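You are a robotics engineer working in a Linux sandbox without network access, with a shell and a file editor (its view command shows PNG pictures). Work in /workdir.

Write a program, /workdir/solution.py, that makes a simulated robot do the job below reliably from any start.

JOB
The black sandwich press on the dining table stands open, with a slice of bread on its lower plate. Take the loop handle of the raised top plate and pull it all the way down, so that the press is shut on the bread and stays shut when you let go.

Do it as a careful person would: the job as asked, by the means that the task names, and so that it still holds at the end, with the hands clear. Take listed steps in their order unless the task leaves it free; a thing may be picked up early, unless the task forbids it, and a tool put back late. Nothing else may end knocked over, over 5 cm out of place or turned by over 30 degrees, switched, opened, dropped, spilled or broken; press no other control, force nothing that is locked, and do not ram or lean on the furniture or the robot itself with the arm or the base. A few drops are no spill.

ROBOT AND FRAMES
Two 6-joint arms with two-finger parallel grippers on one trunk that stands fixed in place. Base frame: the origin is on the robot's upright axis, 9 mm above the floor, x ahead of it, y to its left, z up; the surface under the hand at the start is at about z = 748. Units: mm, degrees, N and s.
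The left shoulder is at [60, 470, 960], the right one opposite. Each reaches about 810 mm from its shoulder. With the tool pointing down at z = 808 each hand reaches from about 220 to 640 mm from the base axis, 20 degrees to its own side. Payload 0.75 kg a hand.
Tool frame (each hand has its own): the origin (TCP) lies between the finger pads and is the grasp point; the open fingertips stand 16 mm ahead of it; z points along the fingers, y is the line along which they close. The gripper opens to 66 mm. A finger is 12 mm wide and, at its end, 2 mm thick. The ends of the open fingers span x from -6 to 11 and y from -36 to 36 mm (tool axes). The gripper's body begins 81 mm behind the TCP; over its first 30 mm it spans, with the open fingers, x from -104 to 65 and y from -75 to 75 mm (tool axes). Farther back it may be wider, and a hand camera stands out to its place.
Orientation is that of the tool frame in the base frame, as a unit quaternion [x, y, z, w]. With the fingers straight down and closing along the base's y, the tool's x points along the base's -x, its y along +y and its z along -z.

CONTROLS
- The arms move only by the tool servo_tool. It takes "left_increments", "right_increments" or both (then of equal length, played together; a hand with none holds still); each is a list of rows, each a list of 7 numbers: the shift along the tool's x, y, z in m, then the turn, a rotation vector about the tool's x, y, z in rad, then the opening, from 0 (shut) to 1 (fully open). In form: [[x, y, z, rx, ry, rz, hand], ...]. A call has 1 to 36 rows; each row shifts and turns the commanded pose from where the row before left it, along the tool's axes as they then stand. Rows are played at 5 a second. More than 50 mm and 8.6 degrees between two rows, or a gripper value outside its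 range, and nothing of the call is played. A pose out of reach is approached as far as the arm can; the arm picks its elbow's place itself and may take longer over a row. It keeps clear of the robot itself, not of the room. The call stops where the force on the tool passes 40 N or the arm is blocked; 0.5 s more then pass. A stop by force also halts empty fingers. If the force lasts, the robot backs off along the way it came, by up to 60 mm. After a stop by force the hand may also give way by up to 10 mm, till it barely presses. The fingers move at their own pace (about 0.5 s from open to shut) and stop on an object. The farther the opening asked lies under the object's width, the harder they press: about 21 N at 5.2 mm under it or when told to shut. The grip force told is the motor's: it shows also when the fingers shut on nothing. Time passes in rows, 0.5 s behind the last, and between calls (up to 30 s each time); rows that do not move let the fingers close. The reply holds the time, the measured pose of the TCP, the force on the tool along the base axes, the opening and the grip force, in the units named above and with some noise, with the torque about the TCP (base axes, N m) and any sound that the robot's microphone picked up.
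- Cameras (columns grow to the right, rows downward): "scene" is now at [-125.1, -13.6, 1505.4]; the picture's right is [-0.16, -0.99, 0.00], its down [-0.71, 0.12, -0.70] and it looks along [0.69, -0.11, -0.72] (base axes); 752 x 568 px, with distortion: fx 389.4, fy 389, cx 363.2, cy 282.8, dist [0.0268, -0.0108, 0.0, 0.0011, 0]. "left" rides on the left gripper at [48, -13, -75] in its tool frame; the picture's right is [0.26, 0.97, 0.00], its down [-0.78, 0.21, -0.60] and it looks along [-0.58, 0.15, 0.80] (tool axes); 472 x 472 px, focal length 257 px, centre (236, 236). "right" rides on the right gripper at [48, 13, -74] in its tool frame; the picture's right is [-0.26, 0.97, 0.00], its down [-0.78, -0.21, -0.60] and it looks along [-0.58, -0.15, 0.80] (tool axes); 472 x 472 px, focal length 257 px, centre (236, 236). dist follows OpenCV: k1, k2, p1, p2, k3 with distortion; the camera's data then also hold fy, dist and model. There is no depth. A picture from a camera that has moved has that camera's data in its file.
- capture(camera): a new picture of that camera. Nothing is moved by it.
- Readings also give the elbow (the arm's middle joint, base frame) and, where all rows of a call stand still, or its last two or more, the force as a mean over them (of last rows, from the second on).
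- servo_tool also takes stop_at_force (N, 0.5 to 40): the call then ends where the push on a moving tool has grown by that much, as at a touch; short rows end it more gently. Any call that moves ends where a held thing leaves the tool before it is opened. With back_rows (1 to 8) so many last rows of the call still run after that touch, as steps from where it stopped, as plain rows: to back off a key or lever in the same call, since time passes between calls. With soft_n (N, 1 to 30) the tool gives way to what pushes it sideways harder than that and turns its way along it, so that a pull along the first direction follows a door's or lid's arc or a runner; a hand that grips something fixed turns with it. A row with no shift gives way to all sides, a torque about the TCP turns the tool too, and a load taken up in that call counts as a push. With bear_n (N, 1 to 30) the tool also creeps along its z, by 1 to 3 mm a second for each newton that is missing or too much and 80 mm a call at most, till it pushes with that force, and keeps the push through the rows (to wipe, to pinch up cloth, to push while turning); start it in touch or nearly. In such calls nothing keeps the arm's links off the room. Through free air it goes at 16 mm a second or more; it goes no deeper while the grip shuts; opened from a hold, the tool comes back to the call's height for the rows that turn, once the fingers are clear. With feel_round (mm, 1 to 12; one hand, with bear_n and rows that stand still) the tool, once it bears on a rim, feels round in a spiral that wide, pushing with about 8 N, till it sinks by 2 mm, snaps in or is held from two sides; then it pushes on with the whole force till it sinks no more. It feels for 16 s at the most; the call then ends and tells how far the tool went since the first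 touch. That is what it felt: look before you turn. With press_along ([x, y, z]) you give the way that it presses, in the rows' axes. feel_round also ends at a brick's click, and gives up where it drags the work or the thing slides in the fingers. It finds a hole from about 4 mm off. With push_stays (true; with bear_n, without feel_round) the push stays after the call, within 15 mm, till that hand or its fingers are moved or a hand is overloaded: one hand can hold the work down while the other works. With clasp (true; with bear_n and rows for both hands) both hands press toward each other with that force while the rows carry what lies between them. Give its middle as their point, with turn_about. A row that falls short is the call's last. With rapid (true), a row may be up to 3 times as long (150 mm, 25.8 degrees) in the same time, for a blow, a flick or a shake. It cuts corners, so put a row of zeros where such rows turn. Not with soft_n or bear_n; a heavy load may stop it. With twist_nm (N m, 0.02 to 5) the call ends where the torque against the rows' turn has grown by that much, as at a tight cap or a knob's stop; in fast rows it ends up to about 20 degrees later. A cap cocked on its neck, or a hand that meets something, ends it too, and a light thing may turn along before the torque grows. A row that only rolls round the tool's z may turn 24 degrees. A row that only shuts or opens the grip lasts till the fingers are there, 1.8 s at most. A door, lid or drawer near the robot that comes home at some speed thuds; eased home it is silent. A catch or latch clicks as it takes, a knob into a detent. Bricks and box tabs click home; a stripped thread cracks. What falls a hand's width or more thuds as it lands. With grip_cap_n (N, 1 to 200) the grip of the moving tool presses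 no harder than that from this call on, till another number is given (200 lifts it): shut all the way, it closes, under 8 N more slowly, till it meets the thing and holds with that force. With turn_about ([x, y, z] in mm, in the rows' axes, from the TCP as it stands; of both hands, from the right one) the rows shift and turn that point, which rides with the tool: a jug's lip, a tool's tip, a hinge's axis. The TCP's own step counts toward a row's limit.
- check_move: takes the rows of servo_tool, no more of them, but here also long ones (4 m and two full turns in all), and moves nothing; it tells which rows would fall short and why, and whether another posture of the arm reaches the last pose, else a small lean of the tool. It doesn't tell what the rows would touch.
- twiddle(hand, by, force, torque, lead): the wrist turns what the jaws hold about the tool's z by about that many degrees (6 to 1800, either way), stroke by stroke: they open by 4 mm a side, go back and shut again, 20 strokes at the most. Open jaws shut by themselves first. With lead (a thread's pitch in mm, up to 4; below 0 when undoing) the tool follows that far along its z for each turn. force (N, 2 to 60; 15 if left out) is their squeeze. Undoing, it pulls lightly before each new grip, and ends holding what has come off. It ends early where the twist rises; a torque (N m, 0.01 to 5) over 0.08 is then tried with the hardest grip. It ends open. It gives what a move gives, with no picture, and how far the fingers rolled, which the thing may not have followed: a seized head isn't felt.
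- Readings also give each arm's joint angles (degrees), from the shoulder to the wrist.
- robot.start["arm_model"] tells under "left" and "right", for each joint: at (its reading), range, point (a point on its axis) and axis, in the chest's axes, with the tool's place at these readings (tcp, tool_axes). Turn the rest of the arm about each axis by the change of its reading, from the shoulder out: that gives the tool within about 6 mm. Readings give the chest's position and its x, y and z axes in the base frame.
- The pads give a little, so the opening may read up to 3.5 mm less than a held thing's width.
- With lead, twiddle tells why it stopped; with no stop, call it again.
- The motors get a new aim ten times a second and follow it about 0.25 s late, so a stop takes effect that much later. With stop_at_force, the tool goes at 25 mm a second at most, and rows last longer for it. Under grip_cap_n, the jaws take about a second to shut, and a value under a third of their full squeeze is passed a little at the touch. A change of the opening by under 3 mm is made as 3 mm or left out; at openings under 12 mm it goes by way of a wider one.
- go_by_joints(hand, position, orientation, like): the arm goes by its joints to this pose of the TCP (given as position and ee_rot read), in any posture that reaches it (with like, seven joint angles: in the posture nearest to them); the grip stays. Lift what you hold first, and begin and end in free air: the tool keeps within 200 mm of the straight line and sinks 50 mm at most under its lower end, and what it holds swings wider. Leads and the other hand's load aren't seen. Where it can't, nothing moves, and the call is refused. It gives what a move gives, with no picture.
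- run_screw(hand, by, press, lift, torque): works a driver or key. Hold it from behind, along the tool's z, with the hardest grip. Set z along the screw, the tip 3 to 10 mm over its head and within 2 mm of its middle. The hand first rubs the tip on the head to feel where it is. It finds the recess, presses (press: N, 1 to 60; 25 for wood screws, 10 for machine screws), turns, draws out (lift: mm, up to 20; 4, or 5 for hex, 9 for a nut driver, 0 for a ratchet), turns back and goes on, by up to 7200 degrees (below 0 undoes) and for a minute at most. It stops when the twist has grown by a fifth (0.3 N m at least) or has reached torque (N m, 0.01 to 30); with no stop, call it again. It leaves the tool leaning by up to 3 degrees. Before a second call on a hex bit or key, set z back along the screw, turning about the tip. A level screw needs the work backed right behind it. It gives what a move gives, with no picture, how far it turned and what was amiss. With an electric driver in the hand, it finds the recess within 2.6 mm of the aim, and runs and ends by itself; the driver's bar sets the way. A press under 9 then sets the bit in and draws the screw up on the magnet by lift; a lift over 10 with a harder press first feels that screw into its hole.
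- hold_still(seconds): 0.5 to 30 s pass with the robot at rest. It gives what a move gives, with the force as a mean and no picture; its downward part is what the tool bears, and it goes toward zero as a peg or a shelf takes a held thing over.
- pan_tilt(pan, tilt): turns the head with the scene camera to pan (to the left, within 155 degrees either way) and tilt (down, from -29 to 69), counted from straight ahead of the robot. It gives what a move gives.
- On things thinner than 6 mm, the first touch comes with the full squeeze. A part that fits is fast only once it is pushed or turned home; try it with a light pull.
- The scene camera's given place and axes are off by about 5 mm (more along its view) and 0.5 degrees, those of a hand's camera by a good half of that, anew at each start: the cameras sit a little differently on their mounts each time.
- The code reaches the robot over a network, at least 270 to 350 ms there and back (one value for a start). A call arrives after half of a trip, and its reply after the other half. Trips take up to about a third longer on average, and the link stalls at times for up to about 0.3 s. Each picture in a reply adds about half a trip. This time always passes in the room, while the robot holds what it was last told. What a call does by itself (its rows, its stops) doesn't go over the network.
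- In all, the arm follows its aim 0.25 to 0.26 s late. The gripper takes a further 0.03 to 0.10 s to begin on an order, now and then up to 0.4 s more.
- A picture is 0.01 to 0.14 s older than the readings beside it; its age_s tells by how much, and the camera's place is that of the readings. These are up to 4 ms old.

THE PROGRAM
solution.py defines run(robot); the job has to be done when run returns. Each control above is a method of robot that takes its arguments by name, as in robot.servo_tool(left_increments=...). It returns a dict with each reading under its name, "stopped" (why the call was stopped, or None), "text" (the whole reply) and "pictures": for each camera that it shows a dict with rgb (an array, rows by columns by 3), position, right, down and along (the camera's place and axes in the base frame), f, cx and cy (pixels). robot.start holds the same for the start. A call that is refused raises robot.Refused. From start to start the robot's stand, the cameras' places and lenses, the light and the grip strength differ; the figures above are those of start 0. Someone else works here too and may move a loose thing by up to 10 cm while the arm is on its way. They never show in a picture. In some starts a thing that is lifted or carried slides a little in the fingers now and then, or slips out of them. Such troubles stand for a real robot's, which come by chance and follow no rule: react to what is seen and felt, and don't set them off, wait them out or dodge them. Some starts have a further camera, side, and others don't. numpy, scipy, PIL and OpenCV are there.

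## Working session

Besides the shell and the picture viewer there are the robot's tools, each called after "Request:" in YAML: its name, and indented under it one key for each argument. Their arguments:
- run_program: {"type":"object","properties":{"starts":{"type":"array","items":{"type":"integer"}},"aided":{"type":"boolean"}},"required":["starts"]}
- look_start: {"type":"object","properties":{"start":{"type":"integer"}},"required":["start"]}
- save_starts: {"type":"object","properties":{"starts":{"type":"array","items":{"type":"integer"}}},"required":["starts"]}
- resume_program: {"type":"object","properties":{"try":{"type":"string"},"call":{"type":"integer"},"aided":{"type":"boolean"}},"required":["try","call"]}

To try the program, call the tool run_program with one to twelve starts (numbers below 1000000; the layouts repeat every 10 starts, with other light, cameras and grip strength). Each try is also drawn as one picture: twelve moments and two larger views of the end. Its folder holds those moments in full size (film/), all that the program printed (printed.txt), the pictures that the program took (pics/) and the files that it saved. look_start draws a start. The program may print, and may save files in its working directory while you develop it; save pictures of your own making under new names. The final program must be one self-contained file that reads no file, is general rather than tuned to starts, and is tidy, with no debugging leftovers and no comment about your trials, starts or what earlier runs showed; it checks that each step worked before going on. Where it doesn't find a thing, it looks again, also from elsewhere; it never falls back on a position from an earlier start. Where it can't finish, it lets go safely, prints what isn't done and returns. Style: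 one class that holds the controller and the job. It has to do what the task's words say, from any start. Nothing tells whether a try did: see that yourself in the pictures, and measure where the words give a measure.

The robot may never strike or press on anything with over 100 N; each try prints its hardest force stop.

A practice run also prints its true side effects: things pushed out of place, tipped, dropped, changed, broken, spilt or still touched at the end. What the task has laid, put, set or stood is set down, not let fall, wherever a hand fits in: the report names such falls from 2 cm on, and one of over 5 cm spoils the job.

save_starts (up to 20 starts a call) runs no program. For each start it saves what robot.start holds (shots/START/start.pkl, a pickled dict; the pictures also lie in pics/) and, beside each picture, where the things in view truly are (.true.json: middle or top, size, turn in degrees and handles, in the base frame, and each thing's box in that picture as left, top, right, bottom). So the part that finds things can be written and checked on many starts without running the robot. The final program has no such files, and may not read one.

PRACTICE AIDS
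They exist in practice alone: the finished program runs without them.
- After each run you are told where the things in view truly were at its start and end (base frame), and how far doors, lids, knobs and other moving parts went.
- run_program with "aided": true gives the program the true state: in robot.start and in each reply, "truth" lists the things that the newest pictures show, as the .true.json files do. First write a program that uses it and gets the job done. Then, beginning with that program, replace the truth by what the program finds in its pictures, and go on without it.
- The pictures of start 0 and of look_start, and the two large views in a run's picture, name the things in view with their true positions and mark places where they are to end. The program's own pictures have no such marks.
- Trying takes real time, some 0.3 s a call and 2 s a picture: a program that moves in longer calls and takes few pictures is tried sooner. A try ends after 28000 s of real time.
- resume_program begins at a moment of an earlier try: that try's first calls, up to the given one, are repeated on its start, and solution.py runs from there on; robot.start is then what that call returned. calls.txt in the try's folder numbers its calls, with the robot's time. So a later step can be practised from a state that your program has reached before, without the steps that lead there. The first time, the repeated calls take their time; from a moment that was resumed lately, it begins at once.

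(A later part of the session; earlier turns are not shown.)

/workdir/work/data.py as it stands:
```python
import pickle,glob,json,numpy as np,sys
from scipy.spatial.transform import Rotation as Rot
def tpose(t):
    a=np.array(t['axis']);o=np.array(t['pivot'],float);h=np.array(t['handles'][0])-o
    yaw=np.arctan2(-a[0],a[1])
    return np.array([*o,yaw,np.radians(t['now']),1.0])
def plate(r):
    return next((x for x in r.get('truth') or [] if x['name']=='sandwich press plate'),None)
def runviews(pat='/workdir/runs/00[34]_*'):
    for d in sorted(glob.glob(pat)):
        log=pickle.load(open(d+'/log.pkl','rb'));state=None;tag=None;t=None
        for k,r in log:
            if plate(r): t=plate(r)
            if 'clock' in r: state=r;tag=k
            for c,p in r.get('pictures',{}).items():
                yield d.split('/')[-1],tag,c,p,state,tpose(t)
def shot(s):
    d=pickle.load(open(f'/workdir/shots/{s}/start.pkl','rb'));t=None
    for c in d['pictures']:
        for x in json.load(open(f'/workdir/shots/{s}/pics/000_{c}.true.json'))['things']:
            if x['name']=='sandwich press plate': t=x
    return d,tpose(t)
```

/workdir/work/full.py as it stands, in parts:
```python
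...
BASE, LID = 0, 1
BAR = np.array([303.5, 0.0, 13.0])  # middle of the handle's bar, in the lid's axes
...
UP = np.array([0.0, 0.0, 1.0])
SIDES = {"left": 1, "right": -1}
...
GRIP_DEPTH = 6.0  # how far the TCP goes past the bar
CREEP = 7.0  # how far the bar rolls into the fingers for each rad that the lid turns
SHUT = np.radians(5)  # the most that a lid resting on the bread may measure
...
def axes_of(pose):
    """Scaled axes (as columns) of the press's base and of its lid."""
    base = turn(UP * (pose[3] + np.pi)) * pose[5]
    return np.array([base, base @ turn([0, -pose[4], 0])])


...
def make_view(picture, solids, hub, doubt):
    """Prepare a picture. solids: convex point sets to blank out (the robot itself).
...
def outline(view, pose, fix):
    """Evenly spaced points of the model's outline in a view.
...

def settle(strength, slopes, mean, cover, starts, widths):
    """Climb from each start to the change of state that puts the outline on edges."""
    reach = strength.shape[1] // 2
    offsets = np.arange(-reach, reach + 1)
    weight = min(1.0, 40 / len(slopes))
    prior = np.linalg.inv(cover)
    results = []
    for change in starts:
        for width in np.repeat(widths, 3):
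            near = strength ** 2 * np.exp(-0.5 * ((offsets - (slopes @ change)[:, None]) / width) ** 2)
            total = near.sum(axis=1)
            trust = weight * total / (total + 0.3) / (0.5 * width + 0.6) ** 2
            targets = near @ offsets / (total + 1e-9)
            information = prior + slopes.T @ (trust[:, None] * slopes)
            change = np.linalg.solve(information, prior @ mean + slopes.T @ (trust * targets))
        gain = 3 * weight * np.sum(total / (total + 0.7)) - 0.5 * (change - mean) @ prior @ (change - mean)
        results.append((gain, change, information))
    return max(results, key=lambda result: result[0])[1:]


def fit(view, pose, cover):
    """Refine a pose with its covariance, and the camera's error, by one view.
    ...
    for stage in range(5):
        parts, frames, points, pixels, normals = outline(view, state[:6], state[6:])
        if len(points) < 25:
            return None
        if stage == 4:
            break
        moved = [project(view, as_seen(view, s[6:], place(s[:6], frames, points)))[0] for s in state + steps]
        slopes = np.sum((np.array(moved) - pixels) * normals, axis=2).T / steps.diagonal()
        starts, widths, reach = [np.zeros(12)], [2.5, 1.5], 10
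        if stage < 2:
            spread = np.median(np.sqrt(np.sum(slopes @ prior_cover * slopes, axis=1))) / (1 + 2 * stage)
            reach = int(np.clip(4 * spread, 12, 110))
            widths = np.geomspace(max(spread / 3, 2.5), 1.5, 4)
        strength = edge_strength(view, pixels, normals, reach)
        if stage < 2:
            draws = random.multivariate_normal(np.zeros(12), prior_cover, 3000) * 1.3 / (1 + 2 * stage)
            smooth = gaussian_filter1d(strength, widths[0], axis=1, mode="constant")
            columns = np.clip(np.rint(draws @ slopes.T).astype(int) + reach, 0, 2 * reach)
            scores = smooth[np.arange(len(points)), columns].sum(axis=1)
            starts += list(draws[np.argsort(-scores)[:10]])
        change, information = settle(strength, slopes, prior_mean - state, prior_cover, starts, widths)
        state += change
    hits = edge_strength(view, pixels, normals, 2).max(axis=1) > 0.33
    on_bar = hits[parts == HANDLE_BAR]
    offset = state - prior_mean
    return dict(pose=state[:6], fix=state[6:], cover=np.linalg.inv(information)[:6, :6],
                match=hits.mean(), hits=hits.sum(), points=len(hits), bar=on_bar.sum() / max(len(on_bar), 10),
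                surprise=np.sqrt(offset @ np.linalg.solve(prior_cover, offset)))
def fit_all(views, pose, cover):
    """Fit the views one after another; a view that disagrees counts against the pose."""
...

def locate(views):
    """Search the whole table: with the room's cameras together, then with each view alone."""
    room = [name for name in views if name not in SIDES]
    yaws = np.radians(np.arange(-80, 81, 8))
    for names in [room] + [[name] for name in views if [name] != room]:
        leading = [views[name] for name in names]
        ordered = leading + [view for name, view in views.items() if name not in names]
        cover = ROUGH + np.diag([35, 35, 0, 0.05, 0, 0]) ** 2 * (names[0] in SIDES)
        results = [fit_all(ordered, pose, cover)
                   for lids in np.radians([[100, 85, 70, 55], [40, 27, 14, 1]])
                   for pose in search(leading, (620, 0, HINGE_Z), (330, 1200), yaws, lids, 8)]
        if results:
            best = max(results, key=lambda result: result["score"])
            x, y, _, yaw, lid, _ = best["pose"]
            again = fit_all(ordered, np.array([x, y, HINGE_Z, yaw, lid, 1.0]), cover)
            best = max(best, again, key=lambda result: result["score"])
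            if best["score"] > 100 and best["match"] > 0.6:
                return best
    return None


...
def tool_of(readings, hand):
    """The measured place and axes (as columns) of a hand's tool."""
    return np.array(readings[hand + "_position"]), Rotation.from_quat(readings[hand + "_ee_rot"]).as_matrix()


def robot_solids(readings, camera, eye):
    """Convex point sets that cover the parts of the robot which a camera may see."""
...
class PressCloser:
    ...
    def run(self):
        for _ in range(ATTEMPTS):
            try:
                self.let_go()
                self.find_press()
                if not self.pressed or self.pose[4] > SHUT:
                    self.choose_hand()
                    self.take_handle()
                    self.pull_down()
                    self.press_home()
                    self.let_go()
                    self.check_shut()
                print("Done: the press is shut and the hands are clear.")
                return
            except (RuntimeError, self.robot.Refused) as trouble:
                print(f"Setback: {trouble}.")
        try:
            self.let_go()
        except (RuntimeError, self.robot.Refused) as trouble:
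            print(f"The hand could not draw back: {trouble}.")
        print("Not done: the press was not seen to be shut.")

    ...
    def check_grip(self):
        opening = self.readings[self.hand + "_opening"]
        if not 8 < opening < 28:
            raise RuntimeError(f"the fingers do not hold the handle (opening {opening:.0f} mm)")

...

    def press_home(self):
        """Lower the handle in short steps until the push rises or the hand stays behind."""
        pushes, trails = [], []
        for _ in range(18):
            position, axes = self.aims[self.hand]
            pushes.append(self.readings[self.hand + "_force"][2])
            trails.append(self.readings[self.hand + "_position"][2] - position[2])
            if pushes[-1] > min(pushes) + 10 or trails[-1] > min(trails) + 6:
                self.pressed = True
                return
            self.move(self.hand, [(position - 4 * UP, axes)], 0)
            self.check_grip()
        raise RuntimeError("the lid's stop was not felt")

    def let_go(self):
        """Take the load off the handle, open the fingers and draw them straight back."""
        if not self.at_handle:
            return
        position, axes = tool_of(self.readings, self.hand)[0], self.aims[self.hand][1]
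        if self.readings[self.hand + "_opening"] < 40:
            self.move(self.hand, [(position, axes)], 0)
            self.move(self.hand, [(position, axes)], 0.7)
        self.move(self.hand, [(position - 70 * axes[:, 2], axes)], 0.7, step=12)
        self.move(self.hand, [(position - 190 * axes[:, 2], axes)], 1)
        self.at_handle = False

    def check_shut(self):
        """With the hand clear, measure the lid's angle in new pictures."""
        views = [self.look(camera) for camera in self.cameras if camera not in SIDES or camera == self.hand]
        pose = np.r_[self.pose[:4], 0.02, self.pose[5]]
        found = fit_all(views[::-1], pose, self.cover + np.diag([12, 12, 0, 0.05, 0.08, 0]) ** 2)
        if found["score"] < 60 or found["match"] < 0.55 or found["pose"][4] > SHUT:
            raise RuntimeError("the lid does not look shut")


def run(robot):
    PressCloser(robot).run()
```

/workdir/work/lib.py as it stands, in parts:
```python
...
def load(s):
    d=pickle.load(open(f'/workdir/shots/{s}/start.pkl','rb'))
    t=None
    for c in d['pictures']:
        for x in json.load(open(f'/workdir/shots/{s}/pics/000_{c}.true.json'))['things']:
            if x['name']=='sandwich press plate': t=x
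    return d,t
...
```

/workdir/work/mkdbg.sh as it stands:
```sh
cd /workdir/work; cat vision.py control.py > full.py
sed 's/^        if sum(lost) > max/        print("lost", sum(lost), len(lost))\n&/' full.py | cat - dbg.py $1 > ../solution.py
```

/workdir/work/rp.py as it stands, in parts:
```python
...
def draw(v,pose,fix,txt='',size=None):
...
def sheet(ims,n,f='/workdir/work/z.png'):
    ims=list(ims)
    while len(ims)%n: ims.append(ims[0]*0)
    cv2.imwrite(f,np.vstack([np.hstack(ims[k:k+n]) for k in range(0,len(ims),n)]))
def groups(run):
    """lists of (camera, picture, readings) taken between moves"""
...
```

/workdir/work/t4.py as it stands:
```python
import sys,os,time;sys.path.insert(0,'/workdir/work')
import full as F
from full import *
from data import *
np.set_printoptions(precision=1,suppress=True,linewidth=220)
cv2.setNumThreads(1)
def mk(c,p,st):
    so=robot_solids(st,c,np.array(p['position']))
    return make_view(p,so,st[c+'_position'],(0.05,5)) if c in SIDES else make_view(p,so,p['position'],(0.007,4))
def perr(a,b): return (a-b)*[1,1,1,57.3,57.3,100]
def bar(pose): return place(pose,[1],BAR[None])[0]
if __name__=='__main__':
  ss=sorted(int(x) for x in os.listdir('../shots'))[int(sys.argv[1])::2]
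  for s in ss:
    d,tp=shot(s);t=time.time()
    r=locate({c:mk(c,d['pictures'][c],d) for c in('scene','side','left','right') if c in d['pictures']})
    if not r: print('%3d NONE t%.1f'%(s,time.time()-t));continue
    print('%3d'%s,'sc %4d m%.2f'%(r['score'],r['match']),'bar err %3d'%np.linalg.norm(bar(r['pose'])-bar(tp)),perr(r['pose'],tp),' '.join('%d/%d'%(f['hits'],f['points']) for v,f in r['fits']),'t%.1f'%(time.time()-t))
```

```bash
cd /workdir; cat work/rp.py; cat runs/015_start1044/dbg.txt | cut -c1-180 | head -90
```

```text
from t4 import *
import pickle,glob
def draw(v,pose,fix,txt='',size=None):
    im=(255*(v['rgb'][:,:,::-1]/255.)**0.65).astype(np.uint8).copy()
    pa,fr,pt,px,n=outline(v,pose,fix)
    if len(px):
        h=edge_strength(v,px,n,2).max(1)>0.33
        for u,k in zip(px,h): cv2.circle(im,(int(u[0]*8),int(u[1]*8)),7,(0,255,0) if k else (0,0,255),-1,cv2.LINE_AA,3)
    if size: im=cv2.resize(im,size,interpolation=cv2.INTER_AREA)
    cv2.putText(im,txt,(3,14),0,0.45,(0,255,255),1)
    return im
def sheet(ims,n,f='/workdir/work/z.png'):
    ims=list(ims)
    while len(ims)%n: ims.append(ims[0]*0)
    cv2.imwrite(f,np.vstack([np.hstack(ims[k:k+n]) for k in range(0,len(ims),n)]))
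def groups(run):
    """lists of (camera, picture, readings) taken between moves"""
    log=pickle.load(open(run+'/log.pkl','rb'));out=[];cur=[]
    for k,r in log:
        if k in('start','move'):
            st=r
            if cur: out.append(cur);cur=[]
        elif k.startswith('look'): cur.append((k[5:],r,st))
    if cur: out.append(cur)
    return out
  found [654.5 593.9 830.6   4.8 100.3  99.9]
  hand left -1 0 20
  close_in     t 11.6 l [ 533.3  584.  1203.8] lag [ 3.1  0.  -2.8] F [-3.6, 0.9, 3.1] op 65.9  
  track [654.2 591.  829.4   4.6 100.5  99.8] [ 2.4  1.4 -2.4 -0.1 -1.3 -0.4] 'm0.93 n168 b0.92 s1.4
  close_in     t 14.0 l [ 616.4  588.4 1160.5] lag [ 2.9 -1.6  3.3] F [-14.5, -3.7, -4.9] op 65.9  
  track [653.6 586.7 829.3   4.4 100.5  99.8] [ 3.1  1.1 -1.7 -0.3 -2.2  0.2] 'm0.93 n197 b0.89 s1.5
  close_in     t 16.2 l [ 676.3  586.2 1135.1] lag [3.  0.2 5.4] F [-15.8, -3.7, -4.3] op 65.9  
  track [652.7 581.  829.9   4.2 100.5  99.8] [ 4.   0.7 -0.6 -0.6 -3.4  0.7] 'm0.93 n238 b0.99 s1.8
  miss -45 [ 6.8 -6.6 -1.4]
lost 3 162
  take_handle  t 20.3 l [ 727.1  585.8 1124.9] lag [ 1.4 -2.6  4.7] F [-20.2, -5.4, -5.0] op 52.9  
  miss 6.0 [ 2.7  1.3 -1.4]
  take_handle  t 21.8 l [ 728.7  585.2 1120.3] lag [-0.2 -2.   9.3] F [-18.0, -5.0, -0.1] op 18.9  
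  swing        t 25.1 l [ 605.8  576.9 1117.5] lag [-5.5 -3.1 10.6] F [16.5, 5.4, 2.1] op 17.0  
  swing        t 28.4 l [ 487.1  568.6 1057.1] lag [-4.4 -3.4 13.6] F [17.3, 3.8, -1.7] op 15.7  
  swing        t 31.7 l [398.3 560.7 962.3] lag [-0.5 -1.8  5.3] F [16.5, 7.8, -4.7] op 16.2  
  swing        t 34.9 l [362.2 556.  850.5] lag [-0.2  0.3 -1.6] F [-4.0, 4.0, 2.5] op 15.4  
  press_home   t 36.0 l [362.1 555.8 845.8] lag [-0.1  0.5 -0.9] F [-4.6, 3.4, 6.1] op 15.4  
  press_home   t 37.1 l [361.9 555.6 841.3] lag [ 0.1  0.7 -0.4] F [-4.8, 1.8, 5.2] op 15.4  
  press_home   t 38.2 l [361.4 555.3 838. ] lag [ 0.6  1.  -1.1] F [-4.8, 1.6, 5.7] op 15.4  
  press_home   t 39.3 l [361.5 555.4 834.2] lag [ 0.5  0.9 -1.3] F [-10.0, 2.1, 8.3] op 15.4  
  press_home   t 40.4 l [361.5 555.2 830.4] lag [ 0.5  1.1 -1.5] F [-13.2, 2.4, 11.1] op 15.4  
  press_home   t 41.7 l [362.1 554.9 827.5] lag [-0.1  1.4 -2.6] F [-13.7, 2.6, 12.8] op 15.1  
  let_go       t 42.8 l [361.8 554.9 827.5] lag [0.3 0.  0. ] F [-6.1, 4.0, 2.9] op 15.1  
  let_go       t 45.1 l [362.2 554.9 827.8] lag [-0.1  0.  -0.3] F [0.9, -0.7, 1.0] op 45.9  
  let_go       t 47.2 l [333.7 550.5 886.9] lag [-2.6  2.1  3.3] F [12.1, 3.9, -4.9] op 45.9  
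  let_go       t 49.1 l [277.9 546.  992.6] lag [0.1 2.7 5.2] F [1.6, 2.2, -8.9] op 65.9  
  check [665.5 586.7 826.7   4.6   6.6 100.5] sc 224 m0.83 ['126/149', '57/76', '79/91']
Setback: the lid does not look shut.
  found [675.  586.9 807.1   5.2   8.  102.5]
  hand left -1 -3 22
  close_in     t 59.5 l [ 277.1  536.6 1033.8] lag [-0.7  3.9  5.4] F [2.0, 1.9, -7.8] op 65.9  
  track [656.7 579.3 818.8   5.2   7.1 101.9] [  1.7  -0.5  -3.3 -12.3  -3.4   2.2] 'm0.95 n113 b0.92 s4.4
  close_in     t 61.7 l [290.1 536.3 974.4] lag [-0.8  1.5 -5.2] F [-1.5, 1.1, 6.6] op 65.9  
  track [650.7 578.6 814.9   4.8   6.8 102. ] [ 1.5 -2.6 -3.  -5.1  0.2 -4.6] 'm0.94 n100 b1.00 s2.6
  close_in     t 64.0 l [323.1 548.4 905.4] lag [-3.   0.9 -5.8] F [0.9, -1.2, 7.4] op 65.9  
  track [654.1 580.5 812.7   4.2   5.9 102.2] [ 2.1 -2.3 -3.1  1.   1.4 -5.1] 'm0.94 n102 b0.99 s2.6
  miss -45 [-6.3  1.1 14.5]
lost 0 113
  take_handle  t 68.3 l [346.9 559.6 841.3] lag [1.5 1.5 0.1] F [-9.7, -1.5, 1.8] op 52.9  
  miss 6.0 [-0.4 -6.8 -3.1]
  take_handle  t 69.9 l [353.2 560.4 844.8] lag [-4.8  0.7 -3.4] F [2.3, -2.6, 1.1] op 18.1  
  swing        t 71.2 l [354.7 561.1 838.5] lag [ -8.1  -0.1 -12.9] F [-11.5, -1.2, 17.8] op 17.8  
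  press_home   t 72.3 l [356.4 561.7 835.6] lag [ -9.8  -0.7 -14. ] F [-9.1, 0.2, 17.6] op 17.0  
  press_home   t 73.4 l [357.7 562.2 833.5] lag [-11.1  -1.2 -15.9] F [-8.5, -1.0, 14.0] op 16.5  
  press_home   t 74.6 l [359.2 562.5 831.5] lag [-12.6  -1.5 -17.9] F [-11.0, -2.0, 15.6] op 16.2  
  press_home   t 76.0 l [361.2 562.5 828.7] lag [-14.6  -1.5 -19.1] F [-6.7, -3.3, 12.7] op 15.4  
  let_go       t 77.3 l [359.9 563.6 828.6] lag [ 1.3 -1.1  0.1] F [-12.3, 0.3, 4.2] op 15.1  
  let_go       t 78.6 l [361.  561.3 828.5] lag [0.2 1.2 0.2] F [-6.9, -1.2, 5.3] op 46.2  
  let_go       t 80.8 l [333.  554.9 888.9] lag [-2.4  1.7  2.5] F [11.9, 3.7, -4.6] op 46.2  
  let_go       t 82.7 l [278.8 541.7 993.4] lag [-0.7  4.8  5.4] F [1.8, -0.8, -7.8] op 65.9  
  check [671.5 585.3 809.8   4.2   8.  102.3] sc 254 m0.85 ['135/162', '69/78', '86/101']
Setback: the lid does not look shut.
  found [672.8 586.2 808.5   4.8   8.1 102.3]
  hand left -1 -3 22
  close_in     t 93.1 l [ 274.4  539.2 1034.9] lag [0.1 3.  6. ] F [1.2, 2.1, -8.6] op 65.9  
  track [654.5 578.3 819.6   4.9   7.2 101.8] [  1.6  -0.5  -3.1 -12.4  -3.6   1.8] 'm0.98 n116 b0.96 s4.4
  close_in     t 95.4 l [287.4 536.8 974.8] lag [-0.   1.7 -4.7] F [-1.0, 2.1, 6.8] op 65.9  
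  track [648.5 577.3 815.5   4.5   6.8 101.8] [ 1.2 -2.7 -3.  -5.1  0.  -5. ] 'm0.94 n101 b0.98 s2.7
  close_in     t 97.8 l [319.9 548.2 904.3] lag [-1.6  1.2 -4.2] F [0.7, -1.2, 7.9] op 65.9  
  track [652.4 578.8 813.3   4.    5.9 102. ] [ 2.2 -2.3 -2.9  1.1  1.1 -5.4] 'm0.92 n99 b0.97 s2.6
  miss -45 [-5.6 -1.3 14.1]
lost 0 112
  take_handle  t102.2 l [347.6 559.3 844.3] lag [ 1.1  1.2 -1.1] F [-8.6, -3.1, 3.8] op 52.9  
  miss 6.0 [ 0.1 -3.8 -1.6]
  take_handle  t104.1 l [351.5 560.6 846.3] lag [-2.8 -0.1 -3.1] F [-3.9, -2.9, 0.0] op 18.6  
  swing        t105.3 l [354.2 561.8 838.3] lag [ -7.3  -1.4 -10.9] F [-7.8, 0.2, 14.6] op 17.8  
  press_home   t106.4 l [356.2 562.1 835.2] lag [ -9.3  -1.7 -11.8] F [-6.9, -1.8, 13.7] op 17.0  
  press_home   t108.0 l [357.3 562.8 832.9] lag [-10.4  -2.4 -13.5] F [-5.6, 1.8, 13.5] op 16.2  
  press_home   t109.2 l [358.6 562.9 831.5] lag [-11.7  -2.5 -16.1] F [-8.2, -1.9, 13.8] op 16.2  
  press_home   t110.2 l [359.5 563.4 829.9] lag [-12.6  -3.  -18.5] F [-8.2, -2.2, 14.5] op 15.7  
  let_go       t111.5 l [358.4 563.5 830.3] lag [ 1.1 -0.1 -0.4] F [-9.0, -3.6, 1.5] op 15.4  
  let_go       t112.8 l [357.9 564.3 830.3] lag [ 1.6 -0.9 -0.4] F [-9.6, -1.7, 1.7] op 46.4  
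  let_go       t115.0 l [331.4 556.2 890.6] lag [-2.5  1.4  2. ] F [11.1, 3.4, -4.5] op 46.4  
  let_go       t116.9 l [277.2 544.9 993.9] lag [-0.9  2.8  6.1] F [3.6, -1.6, -8.9] op 65.9  
  check [670.4 583.6 810.4   4.2   7.9 102.1] sc 263 m0.87 ['135/160', '73/78', '88/104']
Setback: the lid does not look shut.
  found [671.3 590.2 809.3   5.2   8.1 102.1]
  hand left -1 -3 22
  close_in     t127.3 l [ 274.8  541.4 1036.1] lag [-1.   2.3  5.3] F [2.7, 0.9, -8.6] op 65.9  
  track [653.3 581.2 820.5   5.3   7.1 101.6] [  1.5  -0.4  -3.6 -12.4  -3.9   2. ] 'm0.97 n113 b0.96 s4.5
Setback: the handle is not where it was seen.
  found [658.7 590.5 822.8   5.2   0.7 101. ]
  hand left -1 -3 22
  close_in     t136.1 l [ 270.4  542.6 1024.9] lag [-0.8  1.8 -4.6] F [-1.3, -0.2, 6.8] op 65.9  
  track [658.4 590.3 821.8   5.    0.5 100.9] [ 3.5  0.4 -3.  -0.7  0.2 -1.4] 'm0.86 n165 b0.90 s1.8
  close_in     t138.4 l [306.6 555.1 939.6] lag [-0.1 -0.9 -4.3] F [-0.1, 0.5, 7.6] op 65.9  
  track [655.3 589.4 827.2   4.6   0.4 100.7] [ 1.7 -0.5 -3.6 -2.  -0.1  4.1] 'm0.93 n177 b0.98 s2.0
  close_in     t140.6 l [331.7 561.5 892.8] lag [-2.  -0.7 -5.5] F [2.0, 1.9, 7.7] op 65.9  
  track [654.6 586.9 831.1   4.3   0.4 100.6] [ 1.2 -0.2 -3.6 -0.5 -0.7  4.1] 'm0.95 n208 b1.00 s1.8
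```

```bash
cd /workdir/work; cat t4.py; cat > t7.py <<'E'
from rp import *
from full import *
import sys
np.set_printoptions(precision=1, suppress=True, linewidth=220)
DEG=np.array([1,1,1,57.3,57.3,100])
def view(c,p,st):
    solids=robot_solids(st,c,np.array(p['position']))
    return make_view(p,solids,st[c+'_position'],(0.05,5)) if c in SIDES else make_view(p,solids,p['position'],(0.007,4))
G=groups('/workdir/runs/015_start1044')
for i,g in enumerate(G): print(i,[c for c,_,_ in g])
vs=[view(*x) for x in G[4][:3]]
ims=[]
for pose,cov in (([675.,586.9,807.1,5.2,8.,102.5],[6,6,3,.02,0.005,0.001]),([654,590,829,4.5,0.6,100.3],[6,6,3,.02,0.005,0.001])):
    for v in vs:
        f=fit(v,np.array(pose)/DEG,np.diag(cov)**2)
        im=draw(v,f['pose'],f['fix'])
        px=outline(v,f['pose'],f['fix'])[3]
        c=(px.min(0)+px.max(0))/2; s=int(max(np.ptp(px,axis=0))/2+20)
        M=np.array([[230/s,0,230-c[0]*230/s],[0,230/s,230-c[1]*230/s]])
        im=cv2.warpAffine(im,M,(460,460),flags=cv2.INTER_CUBIC)
        cv2.putText(im,'%s %d/%d lid %.1f'%(v['camera'],f['hits'],f['points'],f['pose'][4]*57.3),(3,14),0,0.45,(0,255,255),1)
        ims.append(im)
sheet(ims,3)
E
python3 t7.py
```

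```text
import sys,os,time;sys.path.insert(0,'/workdir/work')
import full as F
from full import *
from data import *
np.set_printoptions(precision=1,suppress=True,linewidth=220)
cv2.setNumThreads(1)
def mk(c,p,st):
    so=robot_solids(st,c,np.array(p['position']))
    return make_view(p,so,st[c+'_position'],(0.05,5)) if c in SIDES else make_view(p,so,p['position'],(0.007,4))
def perr(a,b): return (a-b)*[1,1,1,57.3,57.3,100]
def bar(pose): return place(pose,[1],BAR[None])[0]
if __name__=='__main__':
  ss=sorted(int(x) for x in os.listdir('../shots'))[int(sys.argv[1])::2]
  for s in ss:
    d,tp=shot(s);t=time.time()
    r=locate({c:mk(c,d['pictures'][c],d) for c in('scene','side','left','right') if c in d['pictures']})
    if not r: print('%3d NONE t%.1f'%(s,time.time()-t));continue
    print('%3d'%s,'sc %4d m%.2f'%(r['score'],r['match']),'bar err %3d'%np.linalg.norm(bar(r['pose'])-bar(tp)),perr(r['pose'],tp),' '.join('%d/%d'%(f['hits'],f['points']) for v,f in r['fits']),'t%.1f'%(time.time()-t))
0 ['scene', 'side', 'left', 'right']
1 ['left']
2 ['left']
3 ['left', 'scene', 'side']
4 ['scene', 'side', 'left', 'scene', 'side', 'left', 'right']
5 ['left']
6 ['left']
7 ['left', 'scene', 'side']
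8 ['scene', 'side', 'left', 'scene', 'side', 'left', 'right']
9 ['left']
10 ['left']
11 ['left', 'scene', 'side']
12 ['scene', 'side', 'left', 'scene', 'side', 'left', 'right']
13 ['left', 'scene', 'side', 'left', 'right']
14 ['left']
15 ['left']
16 ['left', 'scene', 'side']
17 ['scene', 'side', 'left']
```

View /workdir/work/z.png

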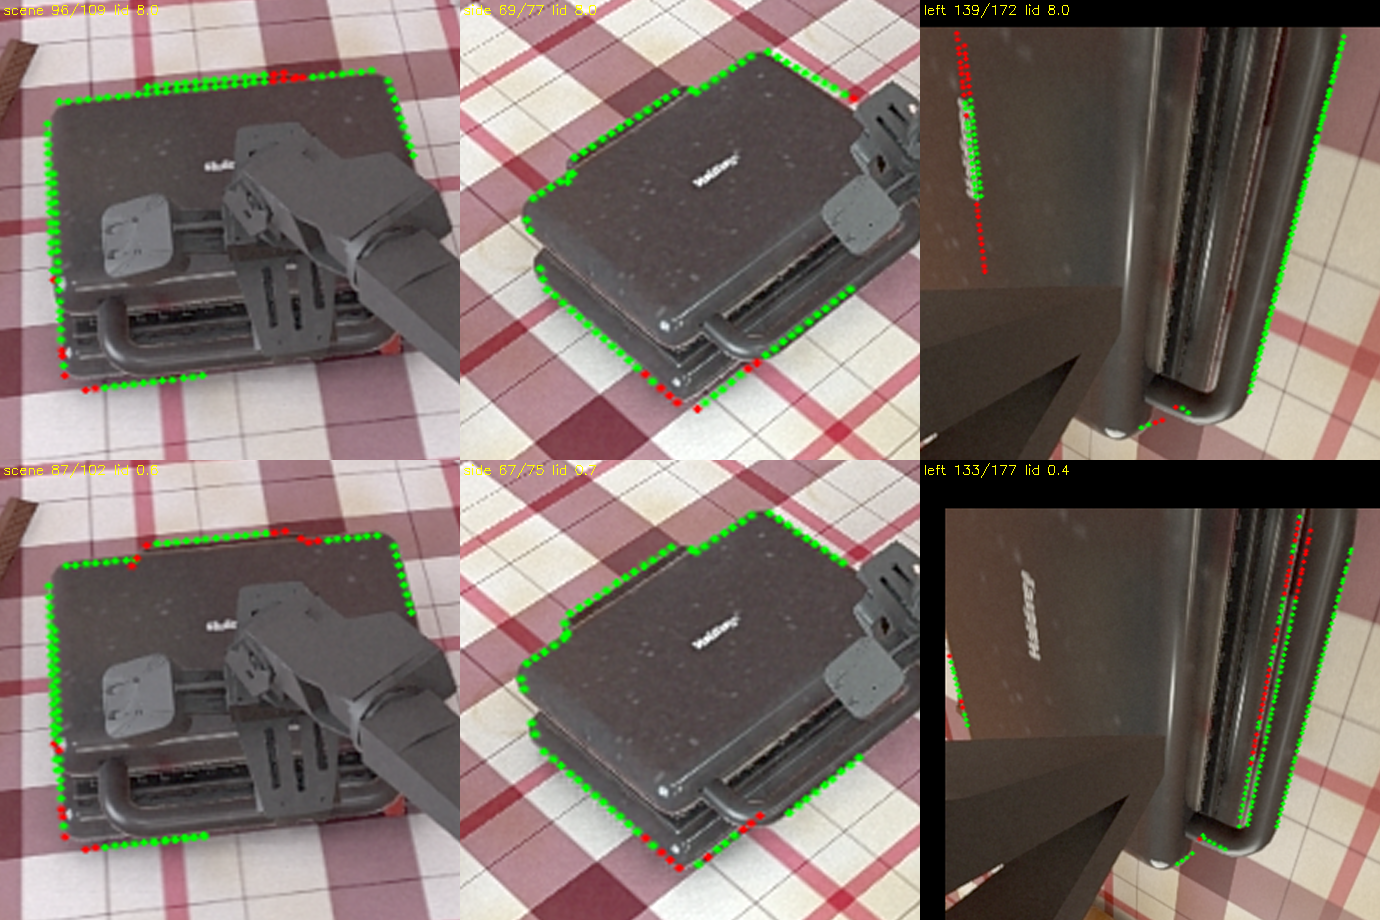

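```bash
cd /workdir/work; cat > t8.py <<'E'
# replay logged runs up to the first check and cache the controller's state
from rp import *
import sys
class Stop(Exception): pass
class Rob:
    class Refused(Exception): pass
class Rep(PressCloser):
    def __init__(s,log):
        r=Rob(); r.start=log[0][1]; s.log=list(log[1:]); super().__init__(r)
    def move(s,hand,poses,opening,step=25.):
        k,r=s.log.pop(0); assert k=='move',k
        s.readings=r; s.aims[hand]=poses[-1]
    def look(s,c):
        k,p=s.log.pop(0); assert k=='look '+c,(k,c)
        return mk(c,p,s.readings)
    def press_home(s):
        super().press_home(); s.felt=s.readings
    def check_shut(s):
        s.pics=[(c,s.log.pop(0)[1]) for c in s.cameras if c not in SIDES or c==s.hand]; raise Stop
out={}
for d in sorted(glob.glob('/workdir/runs/01[45]*')):
    c=Rep(pickle.load(open(d+'/log.pkl','rb')))
    try: c.run()
    except Stop:
        out[d.split('/')[-1]]={k:getattr(c,k) for k in 'pose cover bias trail hand grasp felt readings pics'.split()}
        print(d,np.sqrt(np.diag(c.cover))*[1,1,1,57,57,100])
pickle.dump(out,open('chk.pkl','wb'))
E
python3 t8.py
```

```text
/workdir/runs/014_start33 [6.2 5.5 4.4 1.  0.9 0.9]
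/workdir/runs/014_start34 [5.7 4.5 3.9 1.  0.8 0.6]
/workdir/runs/014_start37 [7.1 5.1 4.7 1.1 0.9 1. ]
/workdir/runs/014_start38 [5.7 5.2 3.7 1.  0.9 0.6]
/workdir/runs/015_start1000 [5.6 5.4 4.1 1.  0.7 0.7]
/workdir/runs/015_start1011 [5.8 6.3 4.  1.  0.8 0.7]
/workdir/runs/015_start1022 [6.  4.8 4.  1.  0.8 0.7]
/workdir/runs/015_start1033 [5.5 5.7 4.3 1.  0.8 0.8]
/workdir/runs/015_start1044 [5.8 4.4 3.8 1.  0.8 0.6]
/workdir/runs/015_start1055 [5.7 5.5 3.8 1.1 0.9 0.6]
/workdir/runs/015_start1066 [6.6 5.4 4.  1.  1.  0.7]
/workdir/runs/015_start1077 [6.8 5.  5.1 1.1 0.9 1.1]
/workdir/runs/015_start1088 [5.5 5.  3.9 1.  0.8 0.6]
/workdir/runs/015_start1099 [6.5 5.3 4.  1.  1.  0.7]
/workdir/runs/015_start2342 [6.4 5.2 4.3 1.  0.9 0.8]
/workdir/runs/015_start2345 [5.4 5.1 3.6 1.  0.7 0.5]
```

```bash
cd /workdir/work; cat > t9.py <<'E'
from rp import *
D=pickle.load(open('chk.pkl','rb'))
for n,s in D.items():
    p,a=tool_of(s['felt'],s['hand'])
    b=p-s['bias']-(GRIP_DEPTH+CREEP*s['pose'][4])*a[:,2]
    ax=axes_of(s['pose'])[BASE]
    loc=np.linalg.solve(ax,b-s['pose'][:3])
    ang=np.degrees(np.arctan2(loc[2],loc[0])-np.arctan2(BAR[2],BAR[0]))
    views=[mk(c,pic,s['readings']) for c,pic in s['pics']]
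    res=[]
    for order in (views[::-1],views):
      for anchor in (0,1):
        pose=np.r_[s['pose'][:4],0.02,s['pose'][5]]
        cov=s['cover']+np.diag([12,12,0,0.05,0.08,0])**2
        if anchor:
            pose[:3]+=ax[:,0]*(loc[0]-BAR[0])
            cov=s['cover']+np.diag([4,4,0,0.04,0.06,0])**2
        f=fit_all(order,pose,cov)
        res.append('%5.1f sc%3d m%.2f'%(f['pose'][4]*57.3,f['score'],f['match']))
    print('%-14s'%n,'felt %5.1f'%ang,loc-BAR,*res,sep=' | ')
E
python3 t9.py
```

```text
014_start33    | felt  -2.7 | [ -2.1   0.9 -14.4] |   2.3 sc179 m0.83 |   0.9 sc134 m0.71 |   2.4 sc172 m0.81 |   2.3 sc173 m0.82
014_start34    | felt  -1.2 | [-7.   1.7 -6.7] |   0.2 sc269 m0.84 |   0.1 sc269 m0.84 |   1.5 sc287 m0.87 |   1.3 sc268 m0.84
014_start37    | felt  -1.4 | [-4.8  2.5 -7.6] |  -0.3 sc168 m0.96 |  -0.3 sc169 m0.96 |  -0.3 sc168 m0.94 |  -0.2 sc175 m0.97
014_start38    | felt   0.6 | [-1.4  2.3  3.3] |   1.4 sc211 m0.84 |   1.3 sc213 m0.84 |   2.0 sc214 m0.85 |   1.7 sc208 m0.84
015_start1000  | felt  -2.1 | [ -3.8   4.1 -11. ] |   0.6 sc148 m0.75 |  -0.9 sc149 m0.75 |   1.4 sc153 m0.80 |   1.2 sc145 m0.73
015_start1011  | felt   1.2 | [-10.1   3.6   5.5] |  -1.1 sc 88 m0.60 |  -1.2 sc 86 m0.60 |   1.2 sc134 m0.78 |   1.0 sc134 m0.78
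015_start1022  | felt  -1.6 | [-1.6  2.2 -8.7] |   1.6 sc125 m0.76 |   1.7 sc134 m0.79 |   3.1 sc142 m0.87 |   3.1 sc146 m0.88
015_start1033  | felt  -3.2 | [ -1.8   0.  -16.8] |   2.0 sc195 m0.85 |   1.9 sc192 m0.85 |   1.9 sc179 m0.81 |   1.9 sc179 m0.81
015_start1044  | felt   0.1 | [-3.9  1.3  0.2] |   6.6 sc224 m0.83 |   0.0 sc247 m0.82 |   3.1 sc219 m0.91 |   2.9 sc215 m0.90
015_start1055  | felt  -0.4 | [-8.4 -3.  -2.6] |   1.0 sc120 m0.71 |   0.9 sc124 m0.72 |   0.7 sc130 m0.74 |   0.5 sc128 m0.73
015_start1066  | felt  -0.2 | [-6.9 -5.9 -1.4] |  -0.9 sc109 m0.80 |  -1.0 sc107 m0.80 |   0.6 sc125 m0.78 |   0.5 sc126 m0.79
015_start1077  | felt  -1.6 | [ 0.1  2.2 -8.3] |   0.1 sc169 m0.94 |   0.1 sc173 m0.95 |   0.8 sc171 m0.94 |   0.8 sc173 m0.94
015_start1088  | felt  -0.8 | [-1.6 -0.3 -4.5] |  -0.2 sc165 m0.79 |  -0.2 sc164 m0.78 |   2.0 sc156 m0.75 |   1.8 sc149 m0.74
015_start1099  | felt  -1.4 | [-3.3 -3.4 -7.2] |   1.5 sc166 m0.88 |   0.9 sc159 m0.90 |   1.8 sc178 m0.91 |   1.8 sc179 m0.91
015_start2342  | felt  -1.4 | [-1.4  2.1 -7.7] |  -0.2 sc166 m0.87 |  -0.2 sc167 m0.88 |   1.2 sc182 m0.93 |   1.0 sc176 m0.92
015_start2345  | felt  -2.9 | [  2.9  -7.7 -15.1] |   0.7 sc259 m0.93 |   0.6 sc259 m0.93 |   1.5 sc261 m0.93 |   1.3 sc258 m0.93
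```

```bash
cd /workdir/work; cp control.py control_v015.py; python3 - <<'E'
s=open('control.py').read()
old=s[s.index('    def press_home(self):'):s.index('    def let_go(self):')]
new='''    def press_home(self):
        """Lower the handle in short steps until the push rises or the hand stays behind."""
        pushes, trails = [], []
        for _ in range(18):
            position, axes = self.aims[self.hand]
            pushes.append(self.readings[self.hand + "_force"][2])
            trails.append(self.readings[self.hand + "_position"][2] - position[2])
            if pushes[-1] > min(pushes) + 10 or trails[-1] > min(trails) + 6:
                return
            self.move(self.hand, [(position - 4 * UP, axes)], 0)
            self.check_grip()
        raise RuntimeError("the lid's stop was not felt")

    def check_down(self):
        """The held handle must be as low as a shut lid's. It also tells how far the press has slid."""
        position, axes = tool_of(self.readings, self.hand)
        bar = position - self.bias - (GRIP_DEPTH + CREEP * self.pose[4]) * axes[:, 2]
        base = axes_of(self.pose)[BASE]
        slid, _, lifted = np.linalg.solve(base, bar - self.pose[:3]) - BAR
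        if lifted > SHUT * BAR[0]:
            raise RuntimeError(f"the handle stops {lifted:.0f} mm too high")
        self.pose = np.r_[self.pose[:3] + slid * base[:, 0], self.pose[3], 0.0, self.pose[5]]
        self.pressed = True

'''
s=s.replace(old,new)
old=s[s.index('        pose = np.r_[self.pose[:4], 0.02'):s.index('        if found["score"] < 60')]
new='''        cover = self.cover + np.diag([4, 4, 0, 0.04, 0.07, 0]) ** 2
        found = best_of(fit_all(order, self.pose, cover) for order in (views, views[::-1]))
'''
s=s.replace(old,new)
s=s.replace('''                    self.press_home()
''','''                    self.press_home()
                    self.check_down()
''')
s=s.replace('''

def locate(views):''','''

def best_of(results):
    return max(results, key=lambda result: result["score"])


def locate(views):''',1)
s=s.replace('best = max(results, key=lambda result: result["score"])\n            x,','best = best_of(results)\n            x,')
s=s.replace('best = max(best, again, key=lambda result: result["score"])','best = best_of([best, again])')
open('control.py','w').write(s)
v=open('vision.py').read()
v=v.replace('cover, starts, widths','cover, guesses, widths').replace('Climb from each start to','Climb from each guess to').replace('for change in starts','for change in guesses').replace('starts, widths, reach =','guesses, widths, reach =').replace('starts += list','guesses += list')
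open('vision.py','w').write(v)
E
grep -n "start" vision.py control.py; diff control_v015.py control.py; sh mkdbg.sh; python3 -m pyflakes full.py 2>&1 | head
```

```text
vision.py:5:The model's axes start at the hinge: x to the front, y along the hinge, z up; the
control.py:54:            for start, end, radius in zip(joints, joints[1:], (80, 45, 55, 55)):
control.py:55:                solids.append(np.vstack([start + radius * ball, end + radius * ball]))
control.py:91:        self.readings = robot.start
control.py:92:        self.cameras = [name for name in ("scene", "side", "left", "right") if name in robot.start["pictures"]]
control.py:93:        self.aims = {hand: tool_of(robot.start, hand) for hand in SIDES}  # the commanded poses
control.py:182:        start = min(np.linspace(0, raised, 100), key=lambda lid: np.linalg.norm(holding(lid)[0] - aim))
control.py:183:        angles = np.linspace(start, end, int(np.ceil(abs(end - start) / np.radians(2.1))) + 1)[1:]
2a3,6
> def best_of(results):
>     return max(results, key=lambda result: result["score"])
> 
> 
15c19
<             best = max(results, key=lambda result: result["score"])
---
>             best = best_of(results)
18c22
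<             best = max(best, again, key=lambda result: result["score"])
---
>             best = best_of([best, again])
107a112
>                     self.check_down()
280d284
<                 self.pressed = True
285a290,300
>     def check_down(self):
>         """The held handle must be as low as a shut lid's. It also tells how far the press has slid."""
>         position, axes = tool_of(self.readings, self.hand)
>         bar = position - self.bias - (GRIP_DEPTH + CREEP * self.pose[4]) * axes[:, 2]
>         base = axes_of(self.pose)[BASE]
>         slid, _, lifted = np.linalg.solve(base, bar - self.pose[:3]) - BAR
>         if lifted > SHUT * BAR[0]:
>             raise RuntimeError(f"the handle stops {lifted:.0f} mm too high")
>         self.pose = np.r_[self.pose[:3] + slid * base[:, 0], self.pose[3], 0.0, self.pose[5]]
>         self.pressed = True
> 
301,302c316,317
<         pose = np.r_[self.pose[:4], 0.02, self.pose[5]]
<         found = fit_all(views[::-1], pose, self.cover + np.diag([12, 12, 0, 0.05, 0.08, 0]) ** 2)
---
>         cover = self.cover + np.diag([4, 4, 0, 0.04, 0.07, 0]) ** 2
>         found = best_of(fit_all(order, self.pose, cover) for order in (views, views[::-1]))
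python3.13: No module named pyflakes
```

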